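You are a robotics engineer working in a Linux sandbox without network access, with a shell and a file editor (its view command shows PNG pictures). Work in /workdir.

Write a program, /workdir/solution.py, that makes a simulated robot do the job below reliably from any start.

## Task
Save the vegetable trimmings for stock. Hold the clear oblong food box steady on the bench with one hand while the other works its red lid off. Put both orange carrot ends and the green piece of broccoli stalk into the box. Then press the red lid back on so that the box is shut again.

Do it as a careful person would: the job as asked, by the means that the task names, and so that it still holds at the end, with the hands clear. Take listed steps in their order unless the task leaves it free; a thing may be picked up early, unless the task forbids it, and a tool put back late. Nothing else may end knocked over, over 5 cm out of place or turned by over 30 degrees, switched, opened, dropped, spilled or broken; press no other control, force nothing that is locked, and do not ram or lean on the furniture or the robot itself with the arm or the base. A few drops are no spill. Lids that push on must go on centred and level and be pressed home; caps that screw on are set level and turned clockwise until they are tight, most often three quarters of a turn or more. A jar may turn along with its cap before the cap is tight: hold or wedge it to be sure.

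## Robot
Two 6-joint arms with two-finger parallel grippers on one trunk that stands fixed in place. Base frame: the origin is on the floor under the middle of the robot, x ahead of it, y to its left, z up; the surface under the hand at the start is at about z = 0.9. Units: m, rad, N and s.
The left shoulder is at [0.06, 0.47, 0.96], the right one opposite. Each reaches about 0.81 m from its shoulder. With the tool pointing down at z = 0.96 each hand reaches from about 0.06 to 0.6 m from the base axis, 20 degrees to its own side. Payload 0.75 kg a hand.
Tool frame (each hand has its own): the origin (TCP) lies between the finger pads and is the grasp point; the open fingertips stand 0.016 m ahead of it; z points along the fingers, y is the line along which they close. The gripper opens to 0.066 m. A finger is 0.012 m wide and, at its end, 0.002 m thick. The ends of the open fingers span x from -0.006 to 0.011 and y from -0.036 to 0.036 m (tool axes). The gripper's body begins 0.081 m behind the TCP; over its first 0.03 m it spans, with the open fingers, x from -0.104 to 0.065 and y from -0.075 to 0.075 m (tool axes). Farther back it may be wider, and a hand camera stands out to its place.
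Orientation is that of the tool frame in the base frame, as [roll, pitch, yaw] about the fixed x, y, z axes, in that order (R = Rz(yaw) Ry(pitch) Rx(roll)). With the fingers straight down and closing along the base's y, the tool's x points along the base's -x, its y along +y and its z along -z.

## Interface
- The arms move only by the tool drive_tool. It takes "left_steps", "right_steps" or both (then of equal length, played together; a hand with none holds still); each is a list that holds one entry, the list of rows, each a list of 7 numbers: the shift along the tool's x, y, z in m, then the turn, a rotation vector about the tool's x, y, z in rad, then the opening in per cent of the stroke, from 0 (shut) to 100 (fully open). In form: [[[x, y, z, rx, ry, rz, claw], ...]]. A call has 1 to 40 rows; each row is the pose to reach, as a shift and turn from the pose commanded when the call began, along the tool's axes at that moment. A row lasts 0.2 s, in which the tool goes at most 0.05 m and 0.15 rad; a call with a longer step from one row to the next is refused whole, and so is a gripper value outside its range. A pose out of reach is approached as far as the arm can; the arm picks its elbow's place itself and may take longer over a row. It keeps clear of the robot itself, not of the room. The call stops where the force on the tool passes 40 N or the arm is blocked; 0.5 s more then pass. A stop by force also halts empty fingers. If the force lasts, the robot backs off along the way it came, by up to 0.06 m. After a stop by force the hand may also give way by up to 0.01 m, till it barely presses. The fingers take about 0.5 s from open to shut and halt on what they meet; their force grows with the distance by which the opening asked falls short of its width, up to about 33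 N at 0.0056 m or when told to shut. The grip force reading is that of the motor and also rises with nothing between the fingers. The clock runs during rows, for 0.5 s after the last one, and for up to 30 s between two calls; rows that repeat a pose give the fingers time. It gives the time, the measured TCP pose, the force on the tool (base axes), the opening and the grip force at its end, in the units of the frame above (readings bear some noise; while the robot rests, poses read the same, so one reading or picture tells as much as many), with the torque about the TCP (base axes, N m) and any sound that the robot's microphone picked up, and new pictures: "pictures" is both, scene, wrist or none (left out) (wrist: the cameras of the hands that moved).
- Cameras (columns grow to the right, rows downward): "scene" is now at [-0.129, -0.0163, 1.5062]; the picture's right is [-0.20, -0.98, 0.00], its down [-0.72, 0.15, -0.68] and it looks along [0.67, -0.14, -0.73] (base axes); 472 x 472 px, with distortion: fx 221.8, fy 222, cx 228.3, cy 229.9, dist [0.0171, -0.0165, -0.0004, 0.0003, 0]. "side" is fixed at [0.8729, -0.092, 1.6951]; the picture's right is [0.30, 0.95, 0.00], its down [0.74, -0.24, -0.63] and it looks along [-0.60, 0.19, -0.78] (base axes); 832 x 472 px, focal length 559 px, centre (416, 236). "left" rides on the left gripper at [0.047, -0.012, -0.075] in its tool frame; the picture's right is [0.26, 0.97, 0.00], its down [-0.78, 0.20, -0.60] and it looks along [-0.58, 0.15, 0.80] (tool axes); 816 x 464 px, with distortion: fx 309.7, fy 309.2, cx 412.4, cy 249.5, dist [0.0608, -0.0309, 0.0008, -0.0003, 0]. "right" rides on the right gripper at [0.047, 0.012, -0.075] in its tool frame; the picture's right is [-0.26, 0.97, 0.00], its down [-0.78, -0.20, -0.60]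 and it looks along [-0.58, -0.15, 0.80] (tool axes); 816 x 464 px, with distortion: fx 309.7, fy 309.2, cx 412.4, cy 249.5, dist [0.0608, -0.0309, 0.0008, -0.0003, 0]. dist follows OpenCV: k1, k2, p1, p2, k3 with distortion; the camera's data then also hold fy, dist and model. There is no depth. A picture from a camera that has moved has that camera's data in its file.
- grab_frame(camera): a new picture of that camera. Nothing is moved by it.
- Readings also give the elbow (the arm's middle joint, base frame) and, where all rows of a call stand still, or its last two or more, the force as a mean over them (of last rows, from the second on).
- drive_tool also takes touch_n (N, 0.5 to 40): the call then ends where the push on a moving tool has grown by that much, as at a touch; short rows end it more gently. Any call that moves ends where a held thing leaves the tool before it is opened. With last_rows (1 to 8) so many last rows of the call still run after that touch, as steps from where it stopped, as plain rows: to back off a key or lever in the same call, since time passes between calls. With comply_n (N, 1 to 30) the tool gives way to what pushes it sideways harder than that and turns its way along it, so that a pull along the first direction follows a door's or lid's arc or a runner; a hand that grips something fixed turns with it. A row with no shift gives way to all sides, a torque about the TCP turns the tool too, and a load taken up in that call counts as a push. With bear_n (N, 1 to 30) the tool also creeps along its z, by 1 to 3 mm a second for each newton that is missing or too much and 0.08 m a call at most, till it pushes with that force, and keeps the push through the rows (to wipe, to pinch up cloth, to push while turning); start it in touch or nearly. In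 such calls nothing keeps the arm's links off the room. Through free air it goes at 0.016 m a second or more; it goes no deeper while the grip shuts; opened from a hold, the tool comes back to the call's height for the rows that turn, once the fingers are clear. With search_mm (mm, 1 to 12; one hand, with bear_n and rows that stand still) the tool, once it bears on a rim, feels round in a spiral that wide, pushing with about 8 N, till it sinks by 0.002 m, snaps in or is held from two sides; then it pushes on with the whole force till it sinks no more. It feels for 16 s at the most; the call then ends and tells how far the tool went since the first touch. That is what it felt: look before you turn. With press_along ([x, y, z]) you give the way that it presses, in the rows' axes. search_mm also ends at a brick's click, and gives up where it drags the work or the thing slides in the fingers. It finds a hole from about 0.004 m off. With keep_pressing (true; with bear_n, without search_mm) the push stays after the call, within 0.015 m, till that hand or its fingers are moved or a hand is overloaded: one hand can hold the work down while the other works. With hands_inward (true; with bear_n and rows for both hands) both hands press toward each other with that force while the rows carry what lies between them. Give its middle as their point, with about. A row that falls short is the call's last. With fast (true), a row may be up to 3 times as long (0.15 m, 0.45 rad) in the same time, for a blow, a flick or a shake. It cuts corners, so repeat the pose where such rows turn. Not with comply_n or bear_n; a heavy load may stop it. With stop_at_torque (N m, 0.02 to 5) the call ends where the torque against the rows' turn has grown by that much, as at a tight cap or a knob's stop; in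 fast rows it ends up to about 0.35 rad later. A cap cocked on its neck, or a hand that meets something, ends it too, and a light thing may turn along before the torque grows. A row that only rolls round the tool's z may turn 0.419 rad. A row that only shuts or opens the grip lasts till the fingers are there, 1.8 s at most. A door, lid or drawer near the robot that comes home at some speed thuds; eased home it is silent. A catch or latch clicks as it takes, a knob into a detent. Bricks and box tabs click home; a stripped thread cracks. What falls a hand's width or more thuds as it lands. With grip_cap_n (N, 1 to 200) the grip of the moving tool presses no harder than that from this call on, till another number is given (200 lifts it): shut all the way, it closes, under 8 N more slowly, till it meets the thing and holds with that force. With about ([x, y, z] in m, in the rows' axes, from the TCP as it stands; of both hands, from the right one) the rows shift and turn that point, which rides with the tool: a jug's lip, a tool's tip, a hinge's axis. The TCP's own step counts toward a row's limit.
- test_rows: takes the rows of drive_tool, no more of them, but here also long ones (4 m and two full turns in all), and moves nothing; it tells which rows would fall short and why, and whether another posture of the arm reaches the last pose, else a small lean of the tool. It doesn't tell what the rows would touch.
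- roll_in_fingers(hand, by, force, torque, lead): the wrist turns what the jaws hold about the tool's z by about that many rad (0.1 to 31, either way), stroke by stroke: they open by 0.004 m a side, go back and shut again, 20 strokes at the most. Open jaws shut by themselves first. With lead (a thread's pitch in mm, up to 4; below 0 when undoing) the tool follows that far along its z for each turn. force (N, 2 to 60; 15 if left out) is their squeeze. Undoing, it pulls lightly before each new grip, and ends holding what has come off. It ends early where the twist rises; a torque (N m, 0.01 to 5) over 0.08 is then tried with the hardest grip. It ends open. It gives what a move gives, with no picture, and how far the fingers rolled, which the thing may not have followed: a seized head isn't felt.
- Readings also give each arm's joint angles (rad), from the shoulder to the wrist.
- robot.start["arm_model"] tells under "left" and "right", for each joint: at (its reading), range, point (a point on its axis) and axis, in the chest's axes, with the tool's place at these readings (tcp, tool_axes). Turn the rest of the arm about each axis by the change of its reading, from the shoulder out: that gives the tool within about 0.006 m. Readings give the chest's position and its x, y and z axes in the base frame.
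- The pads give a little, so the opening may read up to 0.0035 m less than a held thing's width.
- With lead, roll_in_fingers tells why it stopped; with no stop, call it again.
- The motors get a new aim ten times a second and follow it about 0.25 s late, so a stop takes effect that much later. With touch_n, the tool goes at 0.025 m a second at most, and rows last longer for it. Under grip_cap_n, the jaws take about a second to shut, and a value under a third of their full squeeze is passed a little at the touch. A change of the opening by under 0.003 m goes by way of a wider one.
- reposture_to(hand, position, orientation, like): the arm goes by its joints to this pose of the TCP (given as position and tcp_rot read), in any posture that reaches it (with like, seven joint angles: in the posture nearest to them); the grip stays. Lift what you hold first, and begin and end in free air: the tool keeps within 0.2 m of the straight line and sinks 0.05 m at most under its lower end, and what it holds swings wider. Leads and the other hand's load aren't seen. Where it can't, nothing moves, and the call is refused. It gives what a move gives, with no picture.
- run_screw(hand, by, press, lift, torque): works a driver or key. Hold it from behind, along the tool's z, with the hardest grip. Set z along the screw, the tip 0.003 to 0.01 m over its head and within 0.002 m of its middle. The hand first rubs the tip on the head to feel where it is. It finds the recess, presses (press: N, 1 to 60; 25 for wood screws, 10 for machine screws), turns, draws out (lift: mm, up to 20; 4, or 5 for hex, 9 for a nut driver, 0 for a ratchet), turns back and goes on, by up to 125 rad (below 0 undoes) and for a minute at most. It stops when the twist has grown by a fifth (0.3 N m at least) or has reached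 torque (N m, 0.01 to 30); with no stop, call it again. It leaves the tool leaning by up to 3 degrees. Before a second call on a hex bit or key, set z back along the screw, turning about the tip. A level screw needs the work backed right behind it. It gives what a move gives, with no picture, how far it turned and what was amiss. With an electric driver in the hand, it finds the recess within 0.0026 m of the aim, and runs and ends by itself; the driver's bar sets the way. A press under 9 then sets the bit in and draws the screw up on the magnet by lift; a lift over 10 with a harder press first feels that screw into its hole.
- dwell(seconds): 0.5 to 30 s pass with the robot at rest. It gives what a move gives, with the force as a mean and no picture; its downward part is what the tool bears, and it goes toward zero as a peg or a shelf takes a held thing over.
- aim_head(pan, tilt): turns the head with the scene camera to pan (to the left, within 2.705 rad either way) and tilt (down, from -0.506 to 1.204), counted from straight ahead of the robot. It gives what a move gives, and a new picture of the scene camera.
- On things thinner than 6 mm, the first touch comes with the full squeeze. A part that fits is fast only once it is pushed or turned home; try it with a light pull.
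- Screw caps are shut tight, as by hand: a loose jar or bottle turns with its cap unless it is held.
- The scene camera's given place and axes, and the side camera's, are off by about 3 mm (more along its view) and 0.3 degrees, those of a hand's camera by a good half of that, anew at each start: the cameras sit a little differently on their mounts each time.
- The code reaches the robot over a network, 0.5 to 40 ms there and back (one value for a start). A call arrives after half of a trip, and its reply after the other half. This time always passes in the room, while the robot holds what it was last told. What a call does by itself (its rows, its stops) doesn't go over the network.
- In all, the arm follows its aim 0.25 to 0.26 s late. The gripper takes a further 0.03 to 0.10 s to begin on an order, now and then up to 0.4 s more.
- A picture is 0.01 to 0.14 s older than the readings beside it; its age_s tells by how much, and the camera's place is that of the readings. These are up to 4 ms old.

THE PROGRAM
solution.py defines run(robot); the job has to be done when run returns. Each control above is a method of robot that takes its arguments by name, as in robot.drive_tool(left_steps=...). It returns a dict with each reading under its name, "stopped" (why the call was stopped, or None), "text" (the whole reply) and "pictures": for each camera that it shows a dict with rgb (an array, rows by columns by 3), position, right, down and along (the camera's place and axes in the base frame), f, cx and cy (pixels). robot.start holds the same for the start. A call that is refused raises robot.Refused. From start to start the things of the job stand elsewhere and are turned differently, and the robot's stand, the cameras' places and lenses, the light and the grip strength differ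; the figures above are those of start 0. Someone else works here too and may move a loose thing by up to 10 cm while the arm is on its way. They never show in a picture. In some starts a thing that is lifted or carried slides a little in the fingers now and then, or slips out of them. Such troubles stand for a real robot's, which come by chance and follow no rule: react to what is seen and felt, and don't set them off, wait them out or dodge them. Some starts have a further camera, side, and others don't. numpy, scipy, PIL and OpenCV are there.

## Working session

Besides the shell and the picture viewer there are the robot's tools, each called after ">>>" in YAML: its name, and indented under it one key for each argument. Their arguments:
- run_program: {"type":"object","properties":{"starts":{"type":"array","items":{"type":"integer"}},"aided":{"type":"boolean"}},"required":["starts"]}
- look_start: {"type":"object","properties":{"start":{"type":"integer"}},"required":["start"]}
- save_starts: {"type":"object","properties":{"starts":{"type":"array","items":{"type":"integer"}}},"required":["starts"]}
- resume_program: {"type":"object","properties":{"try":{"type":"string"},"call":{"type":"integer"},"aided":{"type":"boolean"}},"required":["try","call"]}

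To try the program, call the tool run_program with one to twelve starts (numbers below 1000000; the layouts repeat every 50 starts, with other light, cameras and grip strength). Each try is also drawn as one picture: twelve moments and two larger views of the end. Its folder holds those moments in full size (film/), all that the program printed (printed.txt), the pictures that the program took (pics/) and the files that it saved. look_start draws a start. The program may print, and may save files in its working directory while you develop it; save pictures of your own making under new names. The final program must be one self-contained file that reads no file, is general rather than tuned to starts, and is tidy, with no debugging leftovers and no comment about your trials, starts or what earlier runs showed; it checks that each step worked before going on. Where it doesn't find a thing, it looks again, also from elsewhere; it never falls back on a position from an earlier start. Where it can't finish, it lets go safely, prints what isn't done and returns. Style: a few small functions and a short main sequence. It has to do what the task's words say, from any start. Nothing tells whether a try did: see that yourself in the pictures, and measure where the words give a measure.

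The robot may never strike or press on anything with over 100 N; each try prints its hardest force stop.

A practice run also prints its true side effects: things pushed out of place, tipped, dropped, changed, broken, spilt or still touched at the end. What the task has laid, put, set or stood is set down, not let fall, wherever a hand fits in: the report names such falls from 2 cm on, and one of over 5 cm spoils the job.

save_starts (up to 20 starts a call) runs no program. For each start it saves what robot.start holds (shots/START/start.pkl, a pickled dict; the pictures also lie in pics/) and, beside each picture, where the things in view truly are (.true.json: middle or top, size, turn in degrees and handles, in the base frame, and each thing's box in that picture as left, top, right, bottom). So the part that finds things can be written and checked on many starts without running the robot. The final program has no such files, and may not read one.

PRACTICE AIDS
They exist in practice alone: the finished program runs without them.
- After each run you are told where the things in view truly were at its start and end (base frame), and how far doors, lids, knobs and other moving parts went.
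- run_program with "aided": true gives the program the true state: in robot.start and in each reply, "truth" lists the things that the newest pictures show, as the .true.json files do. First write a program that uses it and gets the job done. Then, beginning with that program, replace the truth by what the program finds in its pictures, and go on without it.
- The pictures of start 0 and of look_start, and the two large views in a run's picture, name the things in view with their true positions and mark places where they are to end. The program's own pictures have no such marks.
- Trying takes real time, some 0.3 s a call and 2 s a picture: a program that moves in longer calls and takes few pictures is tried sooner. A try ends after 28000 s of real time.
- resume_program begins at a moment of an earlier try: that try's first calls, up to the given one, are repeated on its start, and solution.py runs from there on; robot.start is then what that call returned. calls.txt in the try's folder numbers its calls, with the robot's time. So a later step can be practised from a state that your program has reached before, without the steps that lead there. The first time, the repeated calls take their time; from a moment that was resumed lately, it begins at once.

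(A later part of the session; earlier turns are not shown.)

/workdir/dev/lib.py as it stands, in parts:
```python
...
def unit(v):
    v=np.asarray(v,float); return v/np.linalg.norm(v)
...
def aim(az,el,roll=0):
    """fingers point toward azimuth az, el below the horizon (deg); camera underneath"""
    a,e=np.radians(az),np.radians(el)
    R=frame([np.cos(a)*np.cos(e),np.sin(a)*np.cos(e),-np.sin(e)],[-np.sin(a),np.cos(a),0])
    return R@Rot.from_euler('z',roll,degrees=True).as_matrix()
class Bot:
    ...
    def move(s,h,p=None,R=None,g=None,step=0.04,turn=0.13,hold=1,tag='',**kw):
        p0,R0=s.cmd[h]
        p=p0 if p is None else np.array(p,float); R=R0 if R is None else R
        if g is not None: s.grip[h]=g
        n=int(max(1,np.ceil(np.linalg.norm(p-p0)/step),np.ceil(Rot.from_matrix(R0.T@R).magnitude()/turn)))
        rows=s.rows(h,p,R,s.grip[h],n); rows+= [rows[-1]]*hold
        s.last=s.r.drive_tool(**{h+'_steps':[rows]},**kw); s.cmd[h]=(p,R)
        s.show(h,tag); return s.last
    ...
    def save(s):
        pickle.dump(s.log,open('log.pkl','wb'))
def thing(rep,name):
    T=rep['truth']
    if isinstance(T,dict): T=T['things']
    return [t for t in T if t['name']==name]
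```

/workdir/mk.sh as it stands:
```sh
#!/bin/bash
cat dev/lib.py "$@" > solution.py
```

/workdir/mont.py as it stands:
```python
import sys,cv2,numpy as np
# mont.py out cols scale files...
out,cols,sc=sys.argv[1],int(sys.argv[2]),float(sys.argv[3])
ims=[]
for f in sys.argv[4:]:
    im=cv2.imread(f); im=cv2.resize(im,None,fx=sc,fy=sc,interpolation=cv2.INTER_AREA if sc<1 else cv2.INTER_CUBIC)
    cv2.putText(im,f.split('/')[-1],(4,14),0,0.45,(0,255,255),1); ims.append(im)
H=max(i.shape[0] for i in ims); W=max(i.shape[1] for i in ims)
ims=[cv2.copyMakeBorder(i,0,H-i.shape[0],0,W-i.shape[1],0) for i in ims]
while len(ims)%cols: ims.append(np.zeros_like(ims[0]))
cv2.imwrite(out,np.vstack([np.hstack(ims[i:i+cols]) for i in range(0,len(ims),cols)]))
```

View /workdir/v/a.png

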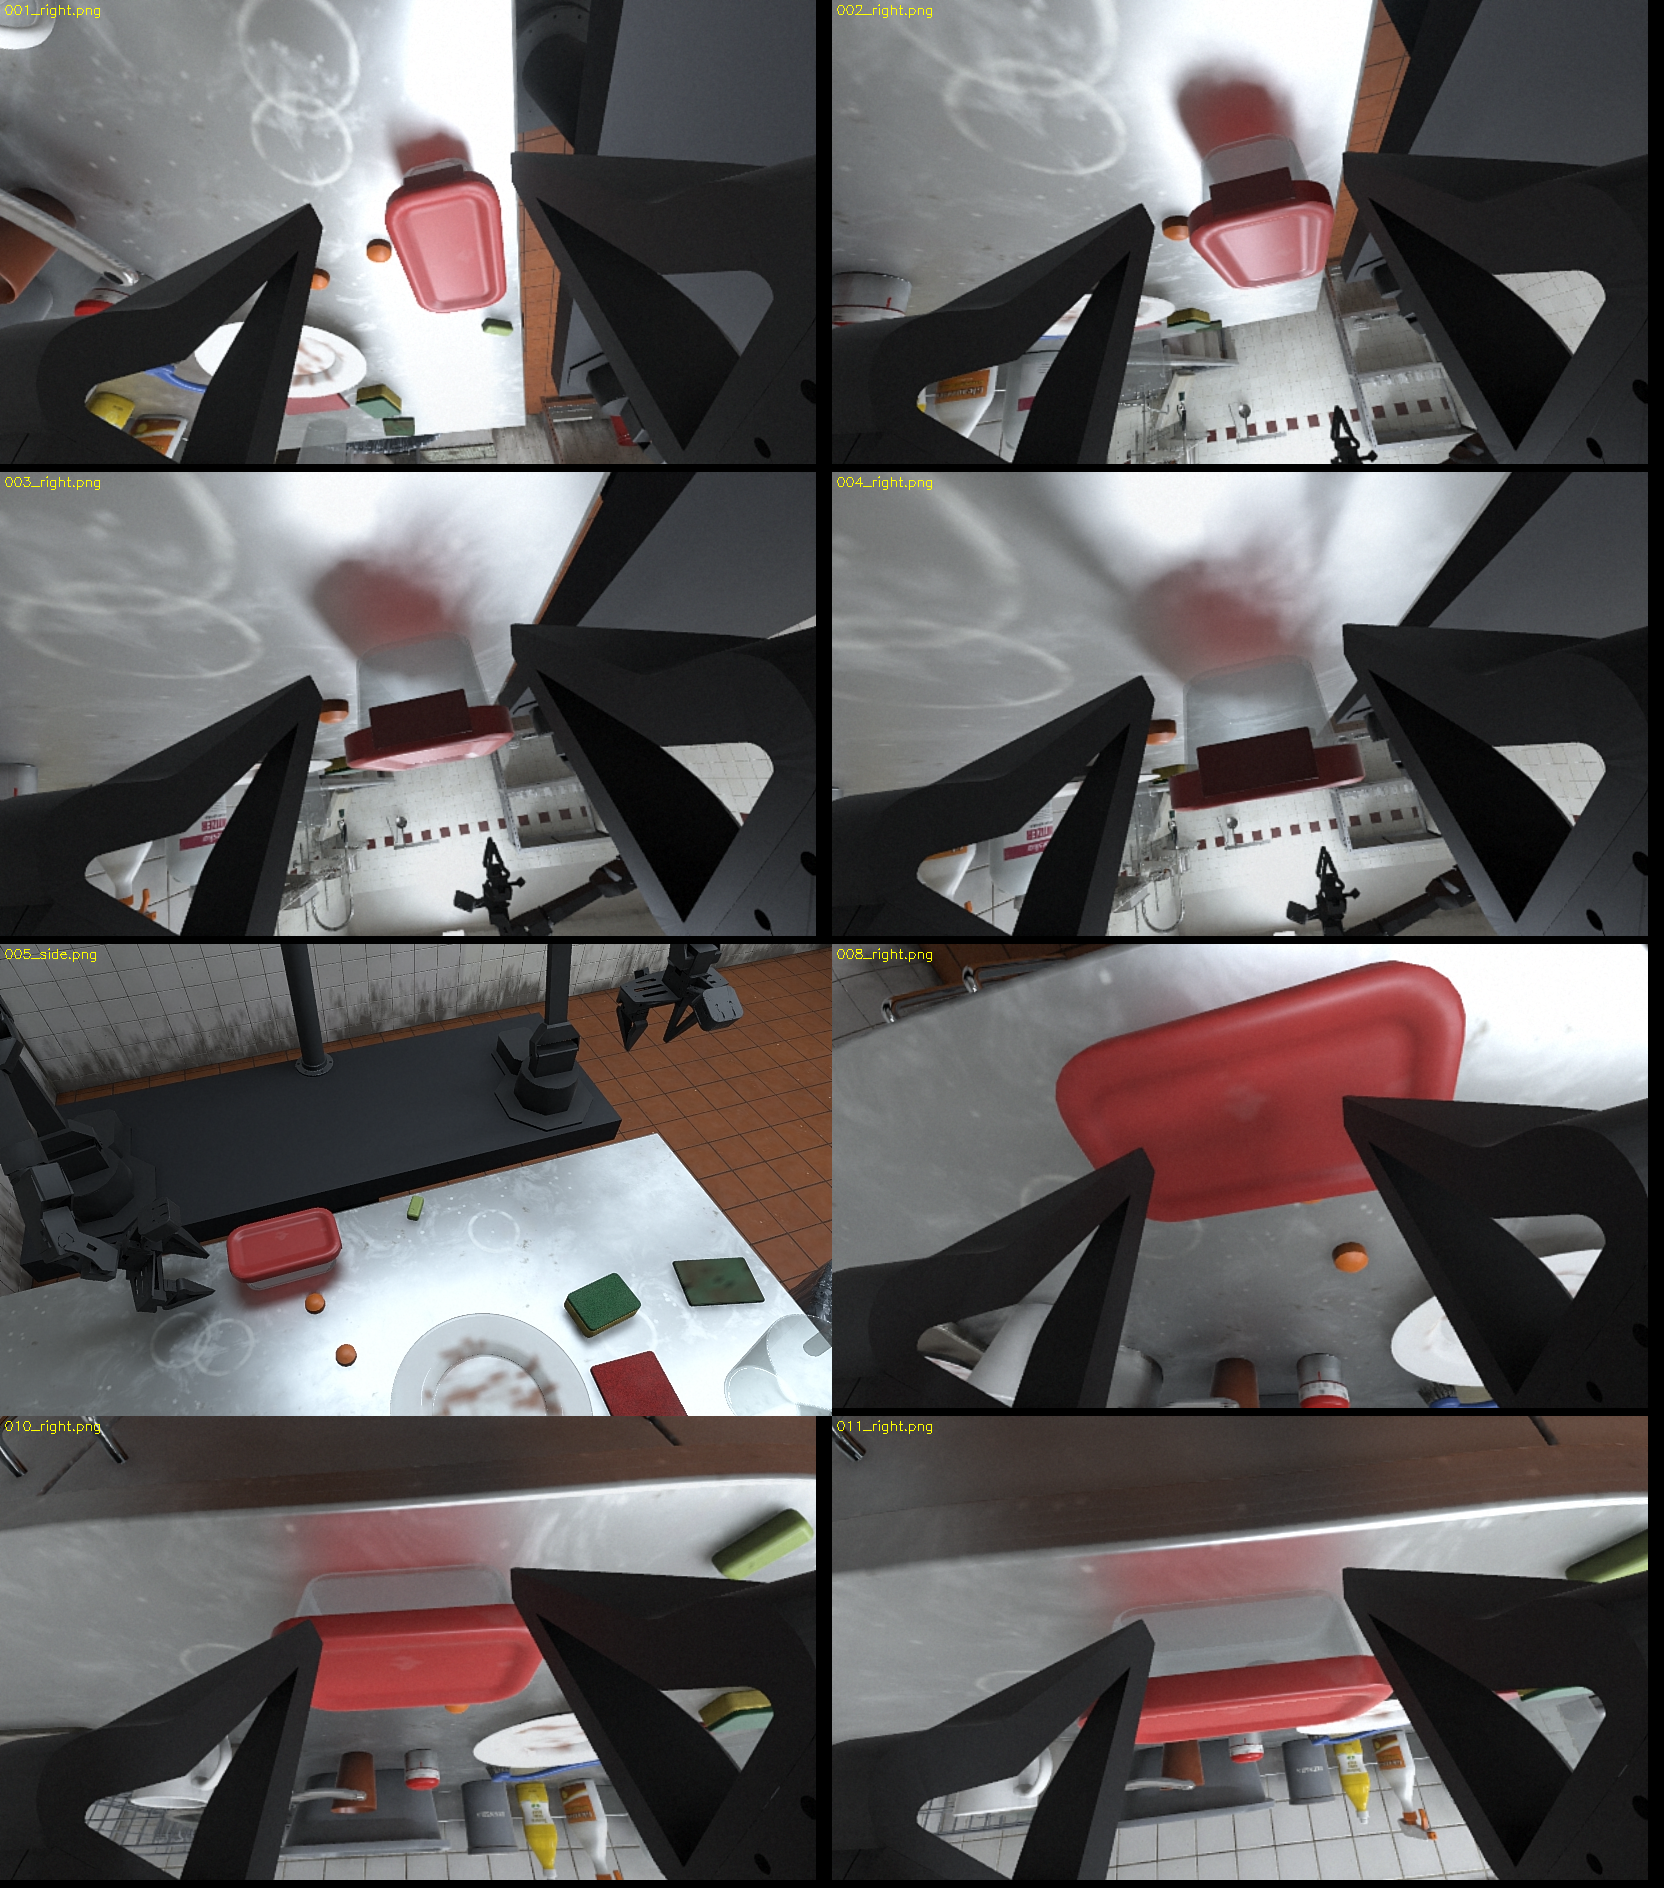

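```bash
cd /workdir; python3 -c "
import cv2,numpy as np
def crop(f,x0,y0,x1,y1,s,g=0.7):
    im=cv2.imread(f)[y0:y1,x0:x1]
    im=cv2.resize(im,None,fx=s,fy=s,interpolation=cv2.INTER_CUBIC)
    im=(255*(im/255.)**g).astype(np.uint8)
    for x in range((x0//20+1)*20,x1,20): cv2.putText(im,str(x),(int((x-x0+.5)*s)-10,12),0,.4,(0,255,255)); cv2.line(im,(int((x-x0+.5)*s),14),(int((x-x0+.5)*s),22),(0,255,255))
    for y in range((y0//20+1)*20,y1,20): cv2.putText(im,str(y),(10,int((y-y0+.5)*s)+4),0,.4,(0,255,255)); cv2.line(im,(0,int((y-y0+.5)*s)),(8,int((y-y0+.5)*s)),(0,255,255))
    return im
a=crop('runs/003_start0/pics/004_right.png',310,160,560,360,5)
b=crop('runs/003_start0/pics/011_right.png',230,160,580,340,5)
a=cv2.copyMakeBorder(a,0,0,0,b.shape[1]-a.shape[1],0)
cv2.imwrite('v/a.png',np.vstack([a,b]))
"; cat runs/003_start0/pics/004_right.json
```

```text
{"position": [0.3479, -0.3592, 0.9609], "right": [-0.9692, 0.1745, 0.1736], "down": [0.1963, 0.1231, 0.9728], "along": [0.1484, 0.9769, -0.1536], "f": 309.7, "cx": 412.4, "cy": 249.5, "fy": 309.2, "dist": [0.0608, -0.0309, 0.0008, -0.0003, 0], "model": "radial", "age_s": 0.034}
```

View /workdir/v/a.png

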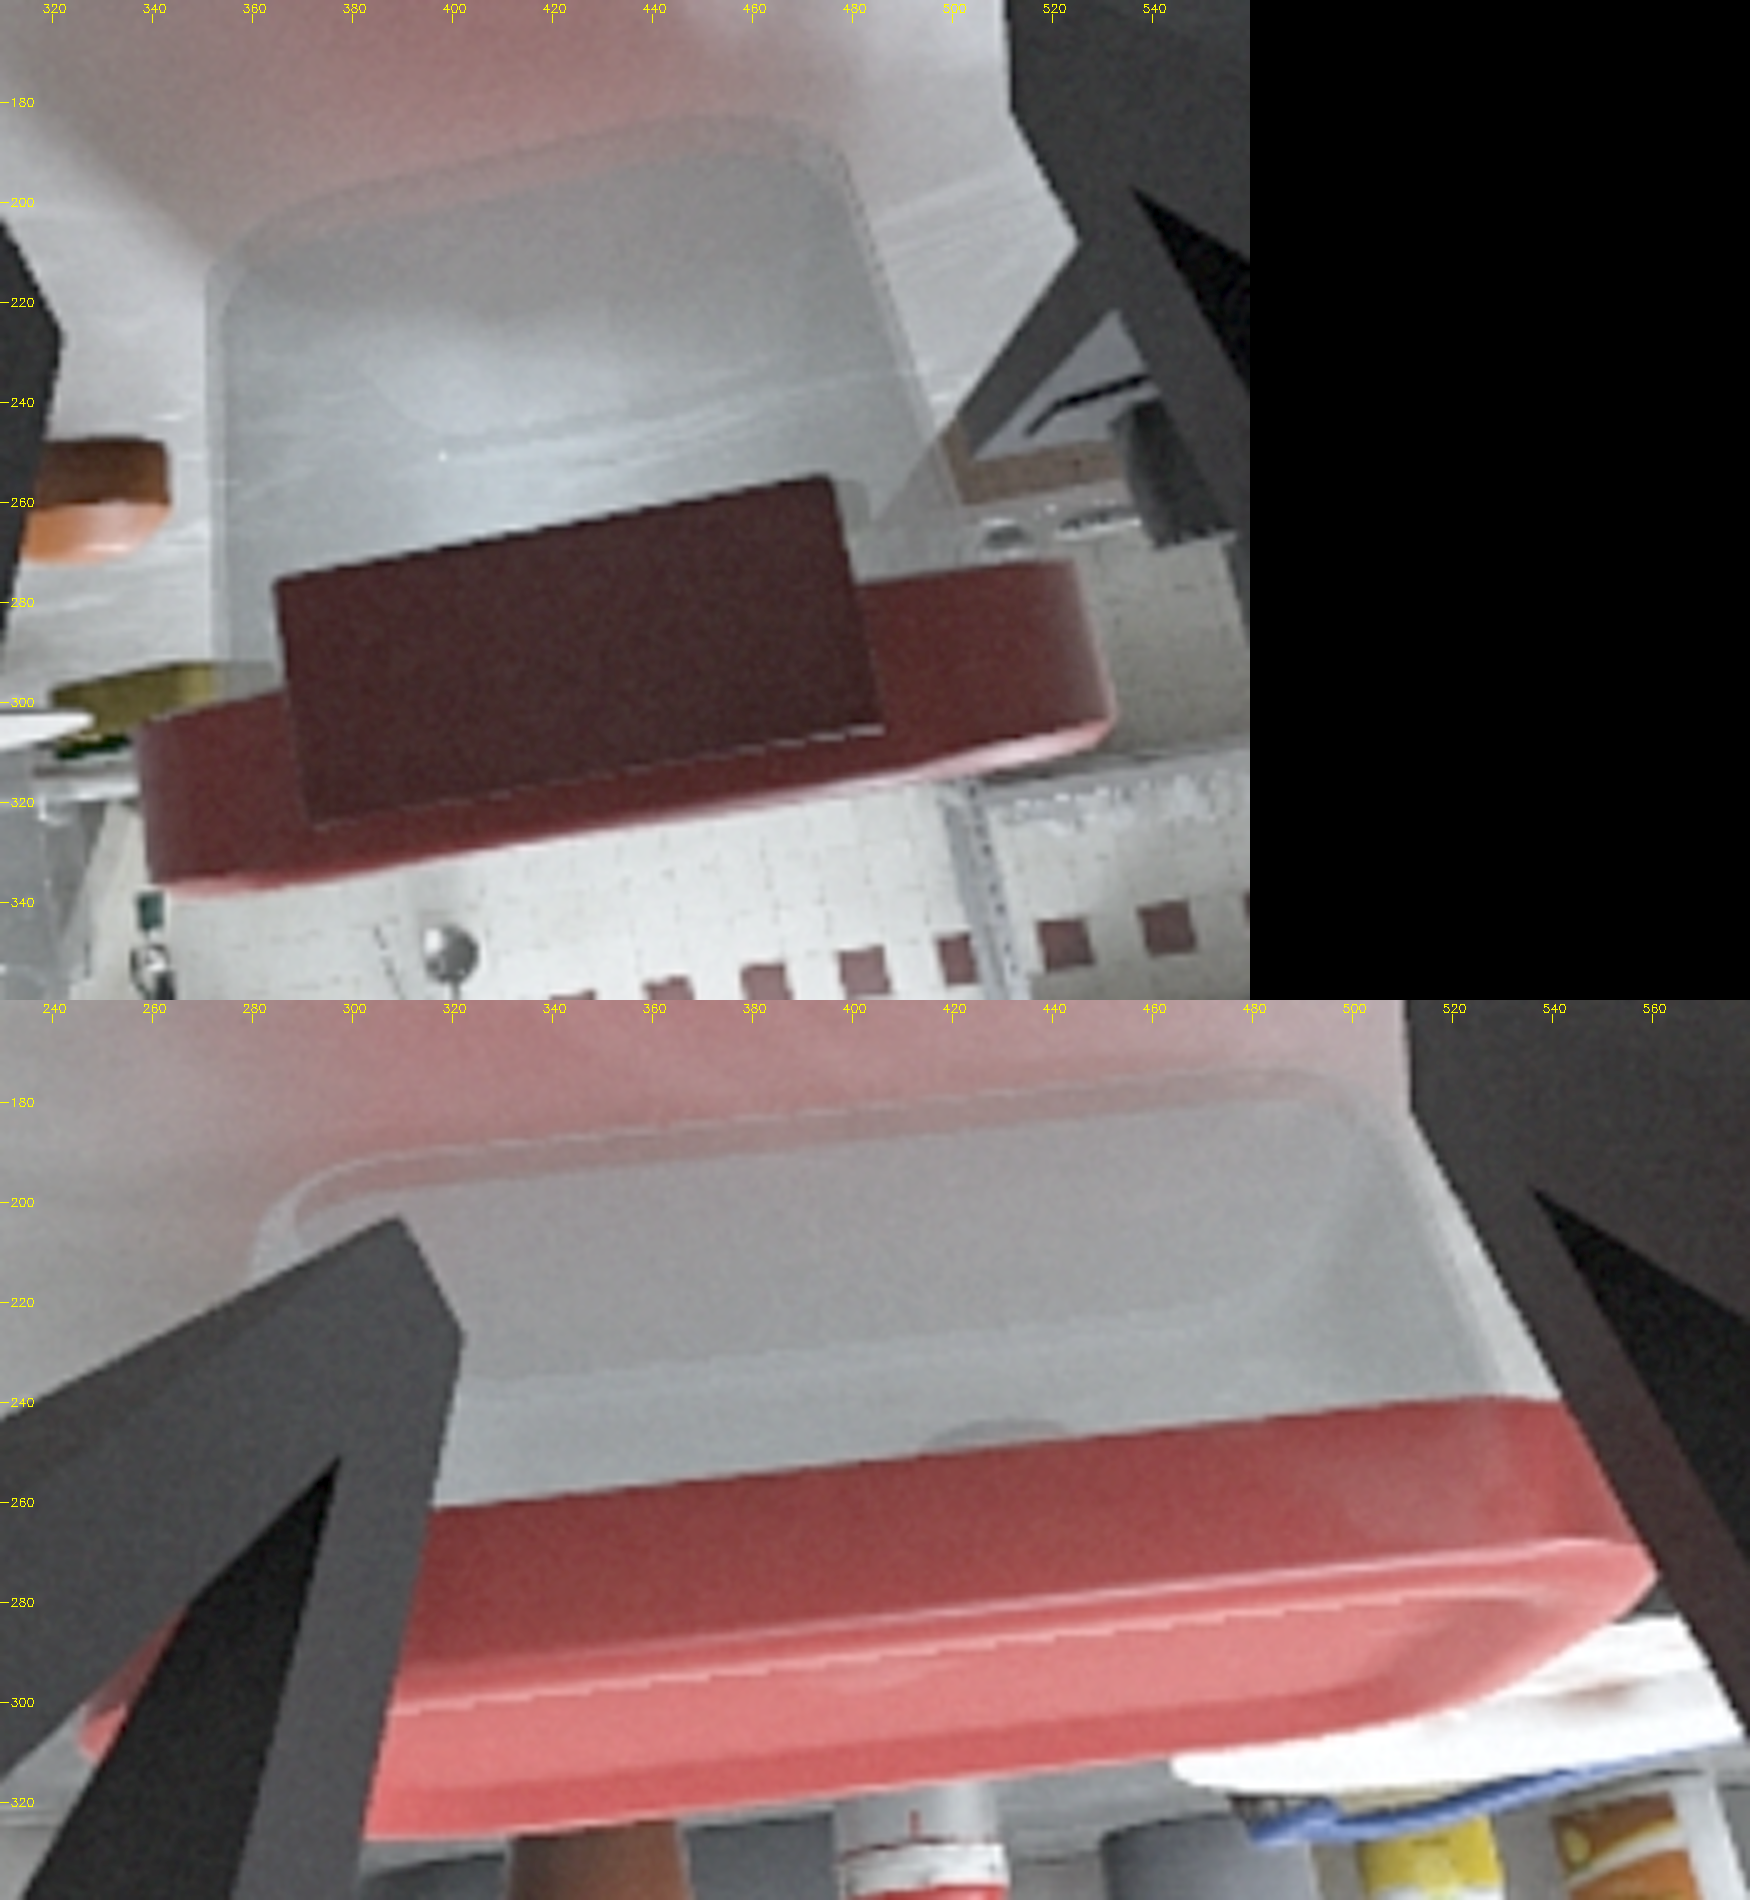

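```bash
cd /workdir; cat > dev/e2.py <<'E'
def run(robot):
    b=Bot(robot)
    c=np.array(thing(robot.start,'lid')[0]['centre'])
    h='right'
    R=aim(0,90)
    b.move(h,[c[0],c[1],1.02],R,g=0,tag='over')
    for dy in (0,-0.05,-0.058,-0.064,-0.070,-0.076,-0.082,-0.088):
        b.move(h,[c[0],c[1]+dy,1.005],R,tag='up')
        b.move(h,[c[0],c[1]+dy,0.966],R,step=0.003,hold=2,tag='down %g'%dy,pictures='wrist')
        print(thing(b.last,'lid'))
        b.move(h,[c[0],c[1]+dy,1.005],R,tag='up')
    b.save()
E
./mk.sh dev/e2.py
```

```text
(no output)
```

>>> run_program:
  starts: [0]
  aided: true

```text
start 0: the program ran to its end; ended at 45 s after 25 calls; force stops 0; side effects: none; picture: runs/004_start0/film.png
truly, at the start (base frame, m): food box middle [0.36, -0.142, 0.93], turned -90.0 degrees; carrot end middle [0.446, -0.118, 0.908], turned -151.0 degrees; broccoli stalk middle [0.321, 0.084, 0.909], turned -32.0 degrees; carrot end middle [0.54, -0.091, 0.908], turned 0.0 degrees; lid middle [0.36, -0.142, 0.959], turned -90.0 degrees; worn scouring pad middle [0.6, 0.5, 0.905]; sponge middle [0.585, 0.298, 0.916]; coffee mug middle [0.58, -0.431, 0.947], turned 110.0 degrees
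truly, at the end (base frame, m): food box middle [0.362, -0.141, 0.93], turned -89.0 degrees; carrot end middle [0.446, -0.118, 0.908], turned -151.0 degrees; broccoli stalk middle [0.321, 0.084, 0.909], turned -32.0 degrees; carrot end middle [0.54, -0.091, 0.908], turned 0.0 degrees; lid middle [0.362, -0.141, 0.959], turned -89.0 degrees; coffee mug middle [0.58, -0.431, 0.947], turned 110.0 degrees; worn scouring pad middle [0.6, 0.5, 0.905]; plastic tumbler middle [0.765, -0.262, 0.946], turned -90.0 degrees; sponge middle [0.585, 0.298, 0.916]; saucepan middle [0.697, -0.377, 0.949], turned 115.0 degrees; dial middle [0.77, -0.142, 0.948], turned to 0.0 degrees (shut 0.0, open 355.0); kitchen timer middle [0.77, -0.142, 0.917], turned -90.0 degrees; saucepan lid middle [0.732, -0.452, 1.015], turned 115.0 degrees; dirty plate middle [0.675, 0.078, 0.912], turned -90.0 degrees
truly, parts that move: dial turns from 0 (shut) to 355 (open) degrees: 0 at the start, 0 to 0 on the way, 0 at the end
 -0.32, 0.02] w=0.0 gf=25.3 stop=None 
[14] up right t=24.5 p=[ 0.3602 -0.2104  0.9981] err=[ 0.2  1.6 -6.9] rot=[-0.6  0.5  0.2] F=[8.8, 9.5, 1.3] M=[0.01, -0.12, -0.01] w=0.0 gf=25.5 stop=None 
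[15] down -0.07 right t=28.0 p=[ 0.3606 -0.2108  0.9812] err=[ 0.6  1.2 15.2] rot=[ 1.2 -1.5  0.2] F=[5.5, 4.2, 23.5] M=[-0.35, 0.45, 0.0] w=0.0 gf=25.8 stop=None 
[{'name': 'lid', 'centre': [0.362, -0.141, 0.96], 'size': [0.17, 0.098, 0.017], 'yaw': -90.0, 'tilt': 0, 'foot_top_z': [0.951, 0.968]}]
[16] up right t=28.9 p=[ 0.3586 -0.2125  1.0007] err=[-1.4 -0.5 -4.3] rot=[-0.3  0.2  0.2] F=[-7.9, -8.0, -6.4] M=[0.13, -0.32, 0.0] w=0.0 gf=25.7 stop=None 
[17] up right t=29.9 p=[ 0.3606 -0.2152  1.0008] err=[ 0.6  2.8 -4.2] rot=[-0.4  0.3  0.2] F=[4.5, 5.2, 0.3] M=[0.1, -0.22, -0.01] w=0.0 gf=26.2 stop=None 
[18] down -0.076 right t=33.4 p=[ 0.3617 -0.2159  0.9846] err=[ 1.7  2.1 18.6] rot=[ 1.3 -1.7  0.4] F=[2.2, 2.5, 29.7] M=[-0.52, 0.54, 0.06] w=0.0 gf=25.9 stop=None 
[{'name': 'lid', 'centre': [0.363, -0.141, 0.96], 'size': [0.17, 0.098, 0.017], 'yaw': -90.0, 'tilt': 0, 'foot_top_z': [0.95, 0.969]}]
[19] up right t=34.4 p=[ 0.3593 -0.2185  1.0037] err=[-0.7 -0.5 -1.3] rot=[-0.3  0.3  0.3] F=[-7.4, -6.8, -5.5] M=[0.13, -0.34, 0.06] w=0.0 gf=25.9 stop=None 
[20] up right t=35.3 p=[ 0.3607 -0.2209  1.0035] err=[ 0.7  3.1 -1.5] rot=[-0.3  0.3  0.2] F=[8.9, 8.2, 3.7] M=[-0.05, 0.01, -0.01] w=0.0 gf=26.3 stop=None 
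[21] down -0.082 right t=38.8 p=[ 0.3619 -0.2238  0.9844] err=[ 1.9  0.2 18.4] rot=[ 1.2 -1.7  0.2] F=[3.7, 3.2, 28.2] M=[-0.4, 0.6, 0.03] w=0.0 gf=26.1 stop=None 
[{'name': 'lid', 'centre': [0.363, -0.143, 0.96], 'size': [0.17, 0.098, 0.017], 'yaw': -90.0, 'tilt': 1, 'foot_top_z': [0.95, 0.969]}]
[22] up right t=39.7 p=[ 0.359  -0.2264  1.0033] err=[-1.  -2.4 -1.7] rot=[-0.4  0.4  0.1] F=[-6.4, -4.3, -6.2] M=[0.12, -0.3, 0.02] w=0.0 gf=25.6 stop=None 
[23] up right t=40.7 p=[ 0.3606 -0.2291  1.0027] err=[ 0.6  0.9 -2.3] rot=[-0.5  0.5  0.2] F=[9.6, 9.6, 3.1] M=[-0.06, -0.12, -0.02] w=0.0 gf=25.4 stop=None 
[24] down -0.088 right t=44.2 p=[ 0.3617 -0.2294  0.9753] err=[1.7 0.6 9.3] rot=[ 0.6 -1.   0.2] F=[2.7, -0.6, 12.5] M=[-0.18, 0.38, 0.0] w=0.0 gf=25.5 stop=None 
[{'name': 'lid', 'centre': [0.362, -0.142, 0.96], 'size': [0.17, 0.098, 0.017], 'yaw': -89.0, 'tilt': 0, 'foot_top_z': [0.951, 0.968]}]
[25] up right t=45.1 p=[ 0.3592 -0.2268  1.0005] err=[-0.8  3.2 -4.5] rot=[-0.5  0.5  0.2] F=[-4.8, -5.1, -6.2] M=[0.13, -0.31, 0.05] w=0.0 gf=25.4 stop=None
```

```bash
cd /workdir; grep -E "down" runs/004_start0/printed.txt | cut -c1-150; cd runs/004_start0/pics; python3 ../../../mont.py ../../../v/a.png 3 0.7 $(ls *_right.png | tail -8)
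```

```text
[3] down 0 right t=6.2 p=[ 0.3611 -0.1406  0.9822] err=[ 1.1  1.4 16.2] rot=[ 1.2 -1.1  0.2] F=[4.3, 5.0, 22.6] M=[-0.36, 0.46, -0.01] w=0.0 gf=25.7 s
[6] down -0.05 right t=11.8 p=[ 0.3615 -0.1913  0.9814] err=[ 1.5  0.7 15.4] rot=[ 1.  -1.3  0.2] F=[3.0, 2.9, 23.6] M=[-0.44, 0.47, 0.04] w=0.0 gf=25
[9] down -0.058 right t=17.2 p=[ 0.3607 -0.1989  0.9811] err=[ 0.7  1.1 15.1] rot=[ 1.1 -1.4  0.3] F=[3.9, 5.5, 22.4] M=[-0.45, 0.39, 0.07] w=0.0 gf=2
[12] down -0.064 right t=22.6 p=[ 0.3617 -0.2053  0.9812] err=[ 1.7  0.7 15.2] rot=[ 1.  -1.2  0.2] F=[5.3, 3.1, 22.0] M=[-0.34, 0.5, 0.04] w=0.0 gf=2
[15] down -0.07 right t=28.0 p=[ 0.3606 -0.2108  0.9812] err=[ 0.6  1.2 15.2] rot=[ 1.2 -1.5  0.2] F=[5.5, 4.2, 23.5] M=[-0.35, 0.45, 0.0] w=0.0 gf=25
[18] down -0.076 right t=33.4 p=[ 0.3617 -0.2159  0.9846] err=[ 1.7  2.1 18.6] rot=[ 1.3 -1.7  0.4] F=[2.2, 2.5, 29.7] M=[-0.52, 0.54, 0.06] w=0.0 gf=
[21] down -0.082 right t=38.8 p=[ 0.3619 -0.2238  0.9844] err=[ 1.9  0.2 18.4] rot=[ 1.2 -1.7  0.2] F=[3.7, 3.2, 28.2] M=[-0.4, 0.6, 0.03] w=0.0 gf=26
[24] down -0.088 right t=44.2 p=[ 0.3617 -0.2294  0.9753] err=[1.7 0.6 9.3] rot=[ 0.6 -1.   0.2] F=[2.7, -0.6, 12.5] M=[-0.18, 0.38, 0.0] w=0.0 gf=25.
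```

View /workdir/v/a.png

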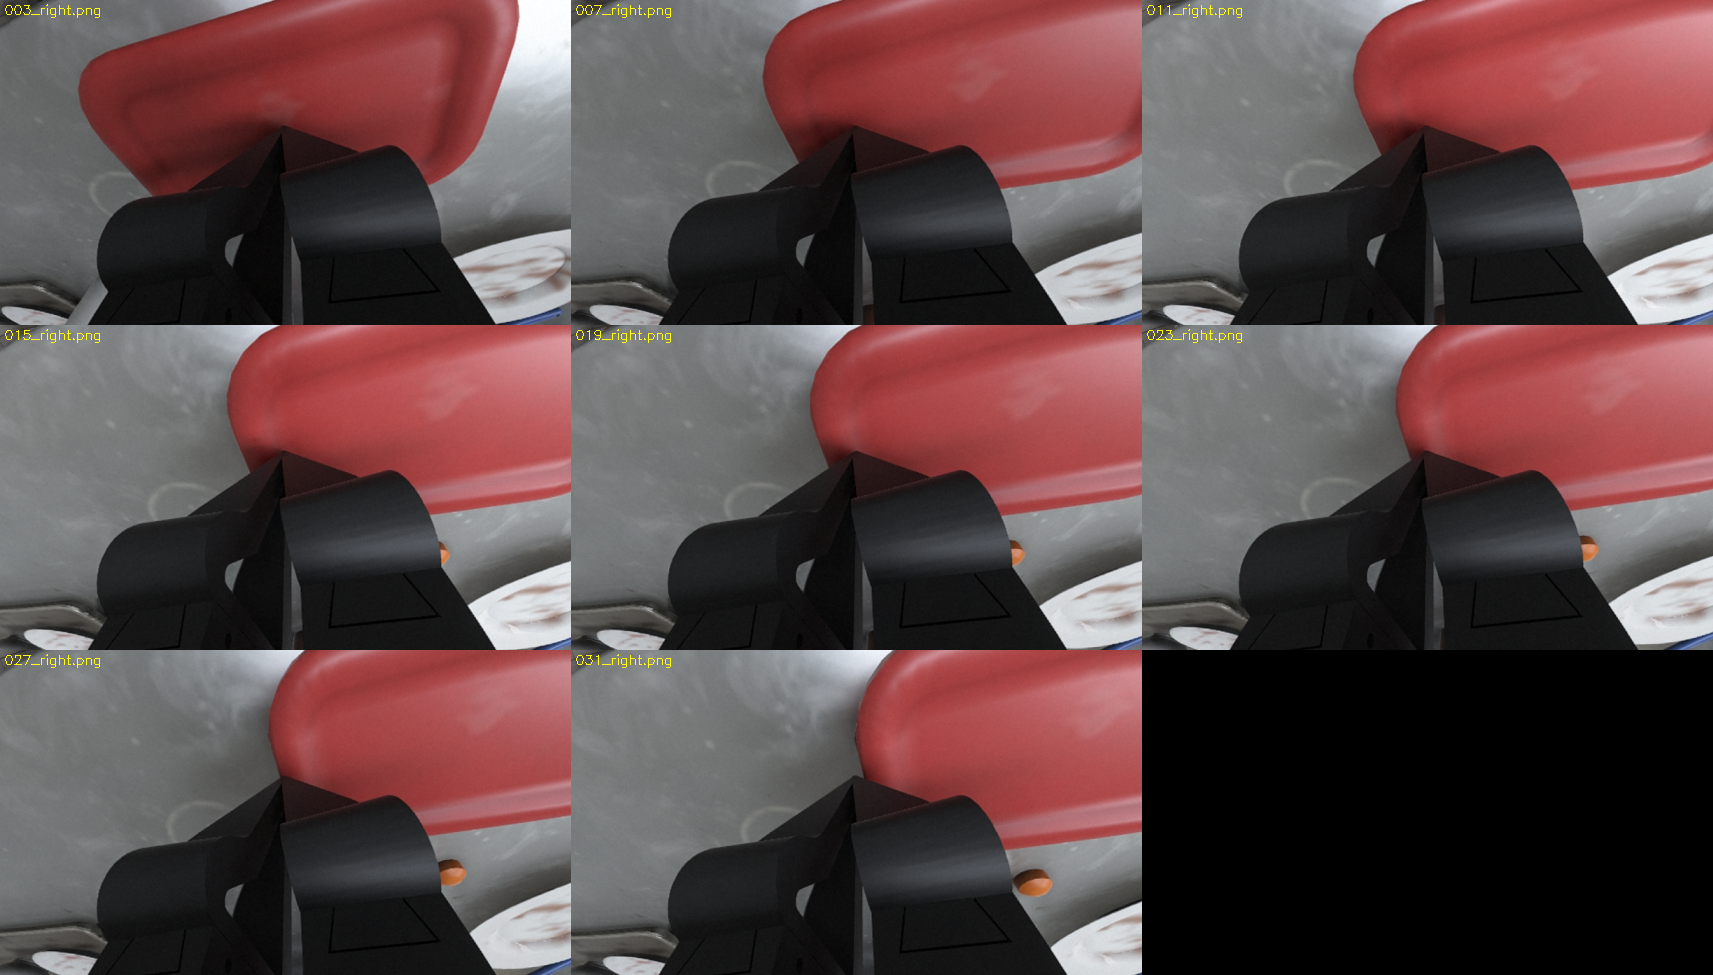

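```bash
cd /workdir; cat > dev/vis.py <<'E'
class Camera:
    """A picture with its lens and its place; R's columns are right, down, along."""
    def __init__(s,pic):
        s.rgb=pic['rgb']; s.p=np.array(pic['position'],float)
        s.R=Rot.from_matrix(np.column_stack([pic['right'],pic['down'],pic['along']])).as_matrix()
        s.K=np.array([[pic['f'],0,pic['cx']],[0,pic.get('fy',pic['f']),pic['cy']],[0,0,1.]])
        s.dist=np.array(pic.get('dist',np.zeros(5)),float)
    def pix(s,Q):
        z=np.maximum(Q[...,2],1e-3); x=Q[...,0]/z; y=Q[...,1]/z
        k1,k2,p1,p2,k3=s.dist; r2=np.minimum(x*x+y*y,3.0); k=1+r2*(k1+r2*(k2+r2*k3))
        xd=x*k+2*p1*x*y+p2*(r2+2*x*x); yd=y*k+p1*(r2+2*y*y)+2*p2*x*y
        return np.stack([xd*s.K[0,0]+s.K[0,2],yd*s.K[1,1]+s.K[1,2]],-1)
    def project(s,P): return s.pix((np.asarray(P,float)-s.p)@s.R)
    def rays(s,uv):
        n=cv2.undistortPoints(np.asarray(uv,float).reshape(-1,1,2),s.K,s.dist).reshape(-1,2)
        return np.column_stack([n,np.ones(len(n))])@s.R.T
    def on_plane(s,uv,z):
        d=s.rays(uv); return s.p+d*((z-s.p[2])/d[:,2])[:,None]
def ring(a,b,r,z,n=8):
    out=[]
    for k,(sx,sy) in enumerate(((1,1),(-1,1),(-1,-1),(1,-1))):
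        t=(k+np.linspace(0,1,n))*np.pi/2
        out.append(np.column_stack([sx*(a-r)+r*np.cos(t),sy*(b-r)+r*np.sin(t),np.full(n,z)]))
    return np.vstack(out)
LIDP=dict(a=0.085,b=0.049,r=0.022,f=0.003,h=0.017,tw=0.025,tz=0.026,to=0.001)
def lid_parts(P=LIDP):
    """lid frame: origin in the middle of the top, x along its length, z up"""
    body=[ring(P['a'],P['b'],P['r'],-P['h'])]
    for t in np.radians([0,30,60,90]):
        i=P['f']*(1-np.cos(t)); body.append(ring(P['a']-i,P['b']-i,P['r']-i,-P['f']*(1-np.sin(t))))
    tabs=[np.array([[s*(P['a']+P['to']-d),y*P['tw'],z] for d in(0,0.0015) for y in(-1,1) for z in(-0.004,-P['tz'])]) for s in(1,-1)]
    return [np.vstack(body)]+tabs
def outline(cam,parts,p,R,gap=4.):
    """model points on the silhouette, with their outward normals in the picture"""
    hulls=[]
    for P in parts:
        Q=(P@R.T+p-cam.p)@cam.R; n=Q[:,:2]/np.maximum(Q[:,2:],1e-3)
        idx=cv2.convexHull(n.astype(np.float32),returnPoints=False).ravel(); hulls.append((P[idx],n[idx]))
    pts=[];tan=[]
    for k,(P,n) in enumerate(hulls):
        for i in range(len(P)):
            j=(i+1)%len(P); L=min(np.linalg.norm(n[j]-n[i])*cam.K[0,0],1500); m=int(L/gap+0.7)
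            if m==0: continue
            X=P[i]+(P[j]-P[i])*((np.arange(m)+.5)/m)[:,None]
            Q=(X@R.T+p-cam.p)@cam.R; q=Q[:,:2]/np.maximum(Q[:,2:],1e-3); ok=(Q[:,2]>0.02)&((q**2).sum(1)<2.6)
            for l,(_,o) in enumerate(hulls):
                if l!=k:
                    e=np.roll(o,-1,0)-o; e/=np.linalg.norm(e,axis=1)[:,None]+1e-12
                    d=e[None,:,0]*(q[:,None,1]-o[None,:,1])-e[None,:,1]*(q[:,None,0]-o[None,:,0])
                    ok&=d.min(1)<(0 if k==0 else -1.0/cam.K[0,0])
            pts.append(X[ok]); tan.append(np.tile(unit(P[j]-P[i]),(ok.sum(),1)))
    X=np.vstack(pts); T=np.vstack(tan)
    uv=cam.project(X@R.T+p); t=cam.project((X+1e-4*T)@R.T+p)-uv; t/=np.linalg.norm(t,axis=1)[:,None]+1e-12
    return X,uv,np.column_stack([t[:,1],-t[:,0]])
def sample(img,uv):
    uv=uv.astype(np.float32)
    return cv2.remap(img,uv[...,0],uv[...,1],cv2.INTER_LINEAR,borderMode=cv2.BORDER_REPLICATE)
def redness(rgb):
    f=rgb.astype(np.float32); return (f[...,0]-np.maximum(f[...,1],f[...,2])*0-0.5*(f[...,1]+f[...,2]))/(f.sum(-1)+25)
def red_edges(cam,uv,nrm,reach):
    """offset along each normal to the strongest step from red to not red"""
    img=cam.rgb.astype(np.float32); s=np.arange(-reach-3,reach+3.01,0.5)
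    prof=sample(img,uv[:,None]+nrm[:,None]*s[None,:,None]); red=redness(prof)
    w=5; ins=red[:,:-2*w]; out=red[:,2*w:]; c=s[w:-w]
    step=(ins-out)*(ins>0.10)*(out<0.6*ins)
    k=np.argmax(step*np.exp(-0.3*(c/reach)**2),1); i=np.arange(len(uv))
    win=prof[i[:,None],k[:,None]+np.arange(2*w+1)]
    a=win[:,:2].mean(1); b=win[:,-2:].mean(1); d=a-b
    frac=np.clip(((win-b[:,None])*d[:,None]).sum(-1)/((d*d).sum(-1)[:,None]+1e-6),0,1)
    off=c[k]+(frac.sum(1)-w-0.5)*0.5
    H,W=img.shape[:2]; e=uv+nrm*off[:,None]
    ok=(step[i,k]>0.06)&(e[:,0]>3)&(e[:,0]<W-4)&(e[:,1]>3)&(e[:,1]<H-4)
    return off,ok,b
def fit_lid(cam,p,R,sp=0.01,sr=0.06,reaches=(24,16,10,6,4,3,3),parts=None,mask=None,full=False):
    parts=parts or lid_parts(); p0,R0=p.copy(),R.copy()
    W=np.concatenate([np.ones(3)/sp,np.ones(3)/sr])
    for reach in reaches:
        X,uv,n=outline(cam,parts,p,R); off,ok,b=red_edges(cam,uv,n,reach); tgt=uv+n*off[:,None]
        if mask is not None: ok&=sample(mask,tgt[None])[0]==0
        if ok.sum()<10: return p,R,0,9,(uv,tgt,ok)
        Xo,no,to=X[ok],n[ok],tgt[ok]
        for it in range(4):
            f=lambda d:((cam.project(Xo@(Rot.from_rotvec(d[3:]).as_matrix()@R).T+p+d[:3])-to)*no).sum(1)
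            r=f(np.zeros(6)); J=np.column_stack([(f(np.eye(6)[k]*1e-5)-r)/1e-5 for k in range(6)])
            w=1/(1+(r/max(reach/(4+it*2),0.6))**2)/ (1.5**2)
            pr=np.concatenate([p-p0,Rot.from_matrix(R@R0.T).as_rotvec()])
            d=-np.linalg.solve(J.T@(J*w[:,None])+np.diag(W**2),J.T@(w*r)+W**2*pr)
            p=p+d[:3]; R=Rot.from_rotvec(d[3:]).as_matrix()@R
    good=np.abs(r)<1.2
    return p,R,int(good.sum()),float(np.sqrt(np.mean(r[good]**2))),(uv,tgt,ok,r)
E
cat > dev/off.py <<'E'
import json,sys,glob,os
exec(open('/workdir/dev/lib.py').read()); exec(open('/workdir/dev/vis.py').read())
def load(f):
    pic=json.load(open(f.replace('.png','.json'))); pic['rgb']=cv2.imread(f)[...,::-1].copy(); return pic
def rz(d): return Rot.from_euler('z',d,degrees=True).as_matrix()
def draw(cam,dbg,s=1):
    im=cv2.resize(cam.rgb[...,::-1],None,fx=s,fy=s,interpolation=cv2.INTER_CUBIC)
    uv,tgt,ok=dbg[:3]
    for a,t,o in zip(uv,tgt,ok):
        cv2.circle(im,tuple(int(round(x)) for x in (a+.5)*s-.5),1,(0,255,0) if o and np.linalg.norm(a-t)<1.2 else (255,0,0),-1)
    return im
def grid(ims,cols,f):
    H=max(i.shape[0] for i in ims); W=max(i.shape[1] for i in ims)
    ims=[cv2.copyMakeBorder(i,0,H-i.shape[0],0,W-i.shape[1],0) for i in ims]
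    while len(ims)%cols: ims.append(np.zeros_like(ims[0]))
    cv2.imwrite(f,np.vstack([np.hstack(ims[i:i+cols]) for i in range(0,len(ims),cols)]))
E
cat > t1.py <<'E'
exec(open('/workdir/dev/off.py').read())
ims=[];data=[]
for f in sorted(glob.glob('runs/003_start0/pics/*_right.png')):
    cam=Camera(load(f)); p0=np.array([0.36,-0.142,0.968]); R0=rz(-90)
    p,R,n,rms,dbg=fit_lid(cam,p0,R0)
    print(f[-13:],(p-p0)*1000,np.degrees(Rot.from_matrix(R@R0.T).as_rotvec()).round(1),n,len(dbg[0]),round(rms,2))
    ims.append(draw(cam,dbg)[:400,180:680]); data.append((cam,p,R))
grid(ims,3,'v/a.png')
P=dict(LIDP)
def cost(P):
    c=0;N=0
    for cam,p,R in data:
        _,_,n,rms,dbg=fit_lid(cam,p,R,reaches=(4,3),parts=lid_parts(P)); r=dbg[3]; c+=np.minimum(r*r,4).sum(); N+=len(r)
    return c/N
for it in range(2):
  for k,vals in dict(r=[.018,.02,.022,.024,.026,.028],f=[.001,.002,.003,.004,.005],h=[.015,.016,.017,.018],tw=[.023,.024,.025,.026],tz=[.024,.025,.026,.027],to=[0,.001,.002],b=[.048,.0485,.049,.0495,.05]).items():
    cs=[cost({**P,k:v}) for v in vals]; P[k]=vals[int(np.argmin(cs))]; print(k,vals,np.round(cs,3))
print(P)
E
python3 t1.py
```

```text
000_right.png [-8.1468 10.4617 -7.6176] [ 1.1 -1.5 -0. ] 66 124 0.46
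001_right.png [-2.3837 19.3991  7.1444] [-1.9  1.7 -0. ] 71 115 0.54
002_right.png [8.0648 8.1461 9.7356] [ 2.6  0.7 -2. ] 73 120 0.46
003_right.png [4.5885 2.5373 7.5773] [ 0.7 -0.6  1.7] 47 118 0.52
004_right.png [5.1794 1.4511 3.8184] [-1.  -1.1  0.8] 81 134 0.48
007_right.png [-6.7708  4.808  -4.153 ] [ 3.1 -0.9 -0. ] 102 173 0.34
008_right.png [-4.7087  0.1643 -3.6657] [ 2.9 -0.7 -0.5] 142 251 0.3
010_right.png [  0.8128  -0.6462 -12.1465] [ 1.4  1.3 -1.2] 119 173 0.41
011_right.png [  7.3752  -6.0098 -11.3291] [ 1.4  1.6 -1.7] 121 177 0.33
r [0.018, 0.02, 0.022, 0.024, 0.026, 0.028] [0.998 0.958 0.929 0.87  0.698 0.428]
f [0.001, 0.002, 0.003, 0.004, 0.005] [0.404 0.438 0.428 0.438 0.462]
h [0.015, 0.016, 0.017, 0.018] [0.485 0.375 0.404 0.488]
tw [0.023, 0.024, 0.025, 0.026] [0.459 0.44  0.375 0.376]
tz [0.024, 0.025, 0.026, 0.027] [0.65  0.544 0.375 0.426]
to [0, 0.001, 0.002] [0.425 0.375 0.365]
b [0.048, 0.0485, 0.049, 0.0495, 0.05] [0.503 0.398 0.365 0.323 0.356]
r [0.018, 0.02, 0.022, 0.024, 0.026, 0.028] [0.887 0.882 0.819 0.784 0.598 0.323]
f [0.001, 0.002, 0.003, 0.004, 0.005] [0.323 0.351 0.349 0.403 0.475]
h [0.015, 0.016, 0.017, 0.018] [0.435 0.323 0.338 0.433]
tw [0.023, 0.024, 0.025, 0.026] [0.469 0.429 0.323 0.396]
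tz [0.024, 0.025, 0.026, 0.027] [0.562 0.386 0.323 0.38 ]
to [0, 0.001, 0.002] [0.481 0.42  0.323]
b [0.048, 0.0485, 0.049, 0.0495, 0.05] [0.503 0.398 0.365 0.323 0.356]
{'a': 0.085, 'b': 0.0495, 'r': 0.028, 'f': 0.001, 'h': 0.016, 'tw': 0.025, 'tz': 0.026, 'to': 0.002}
```

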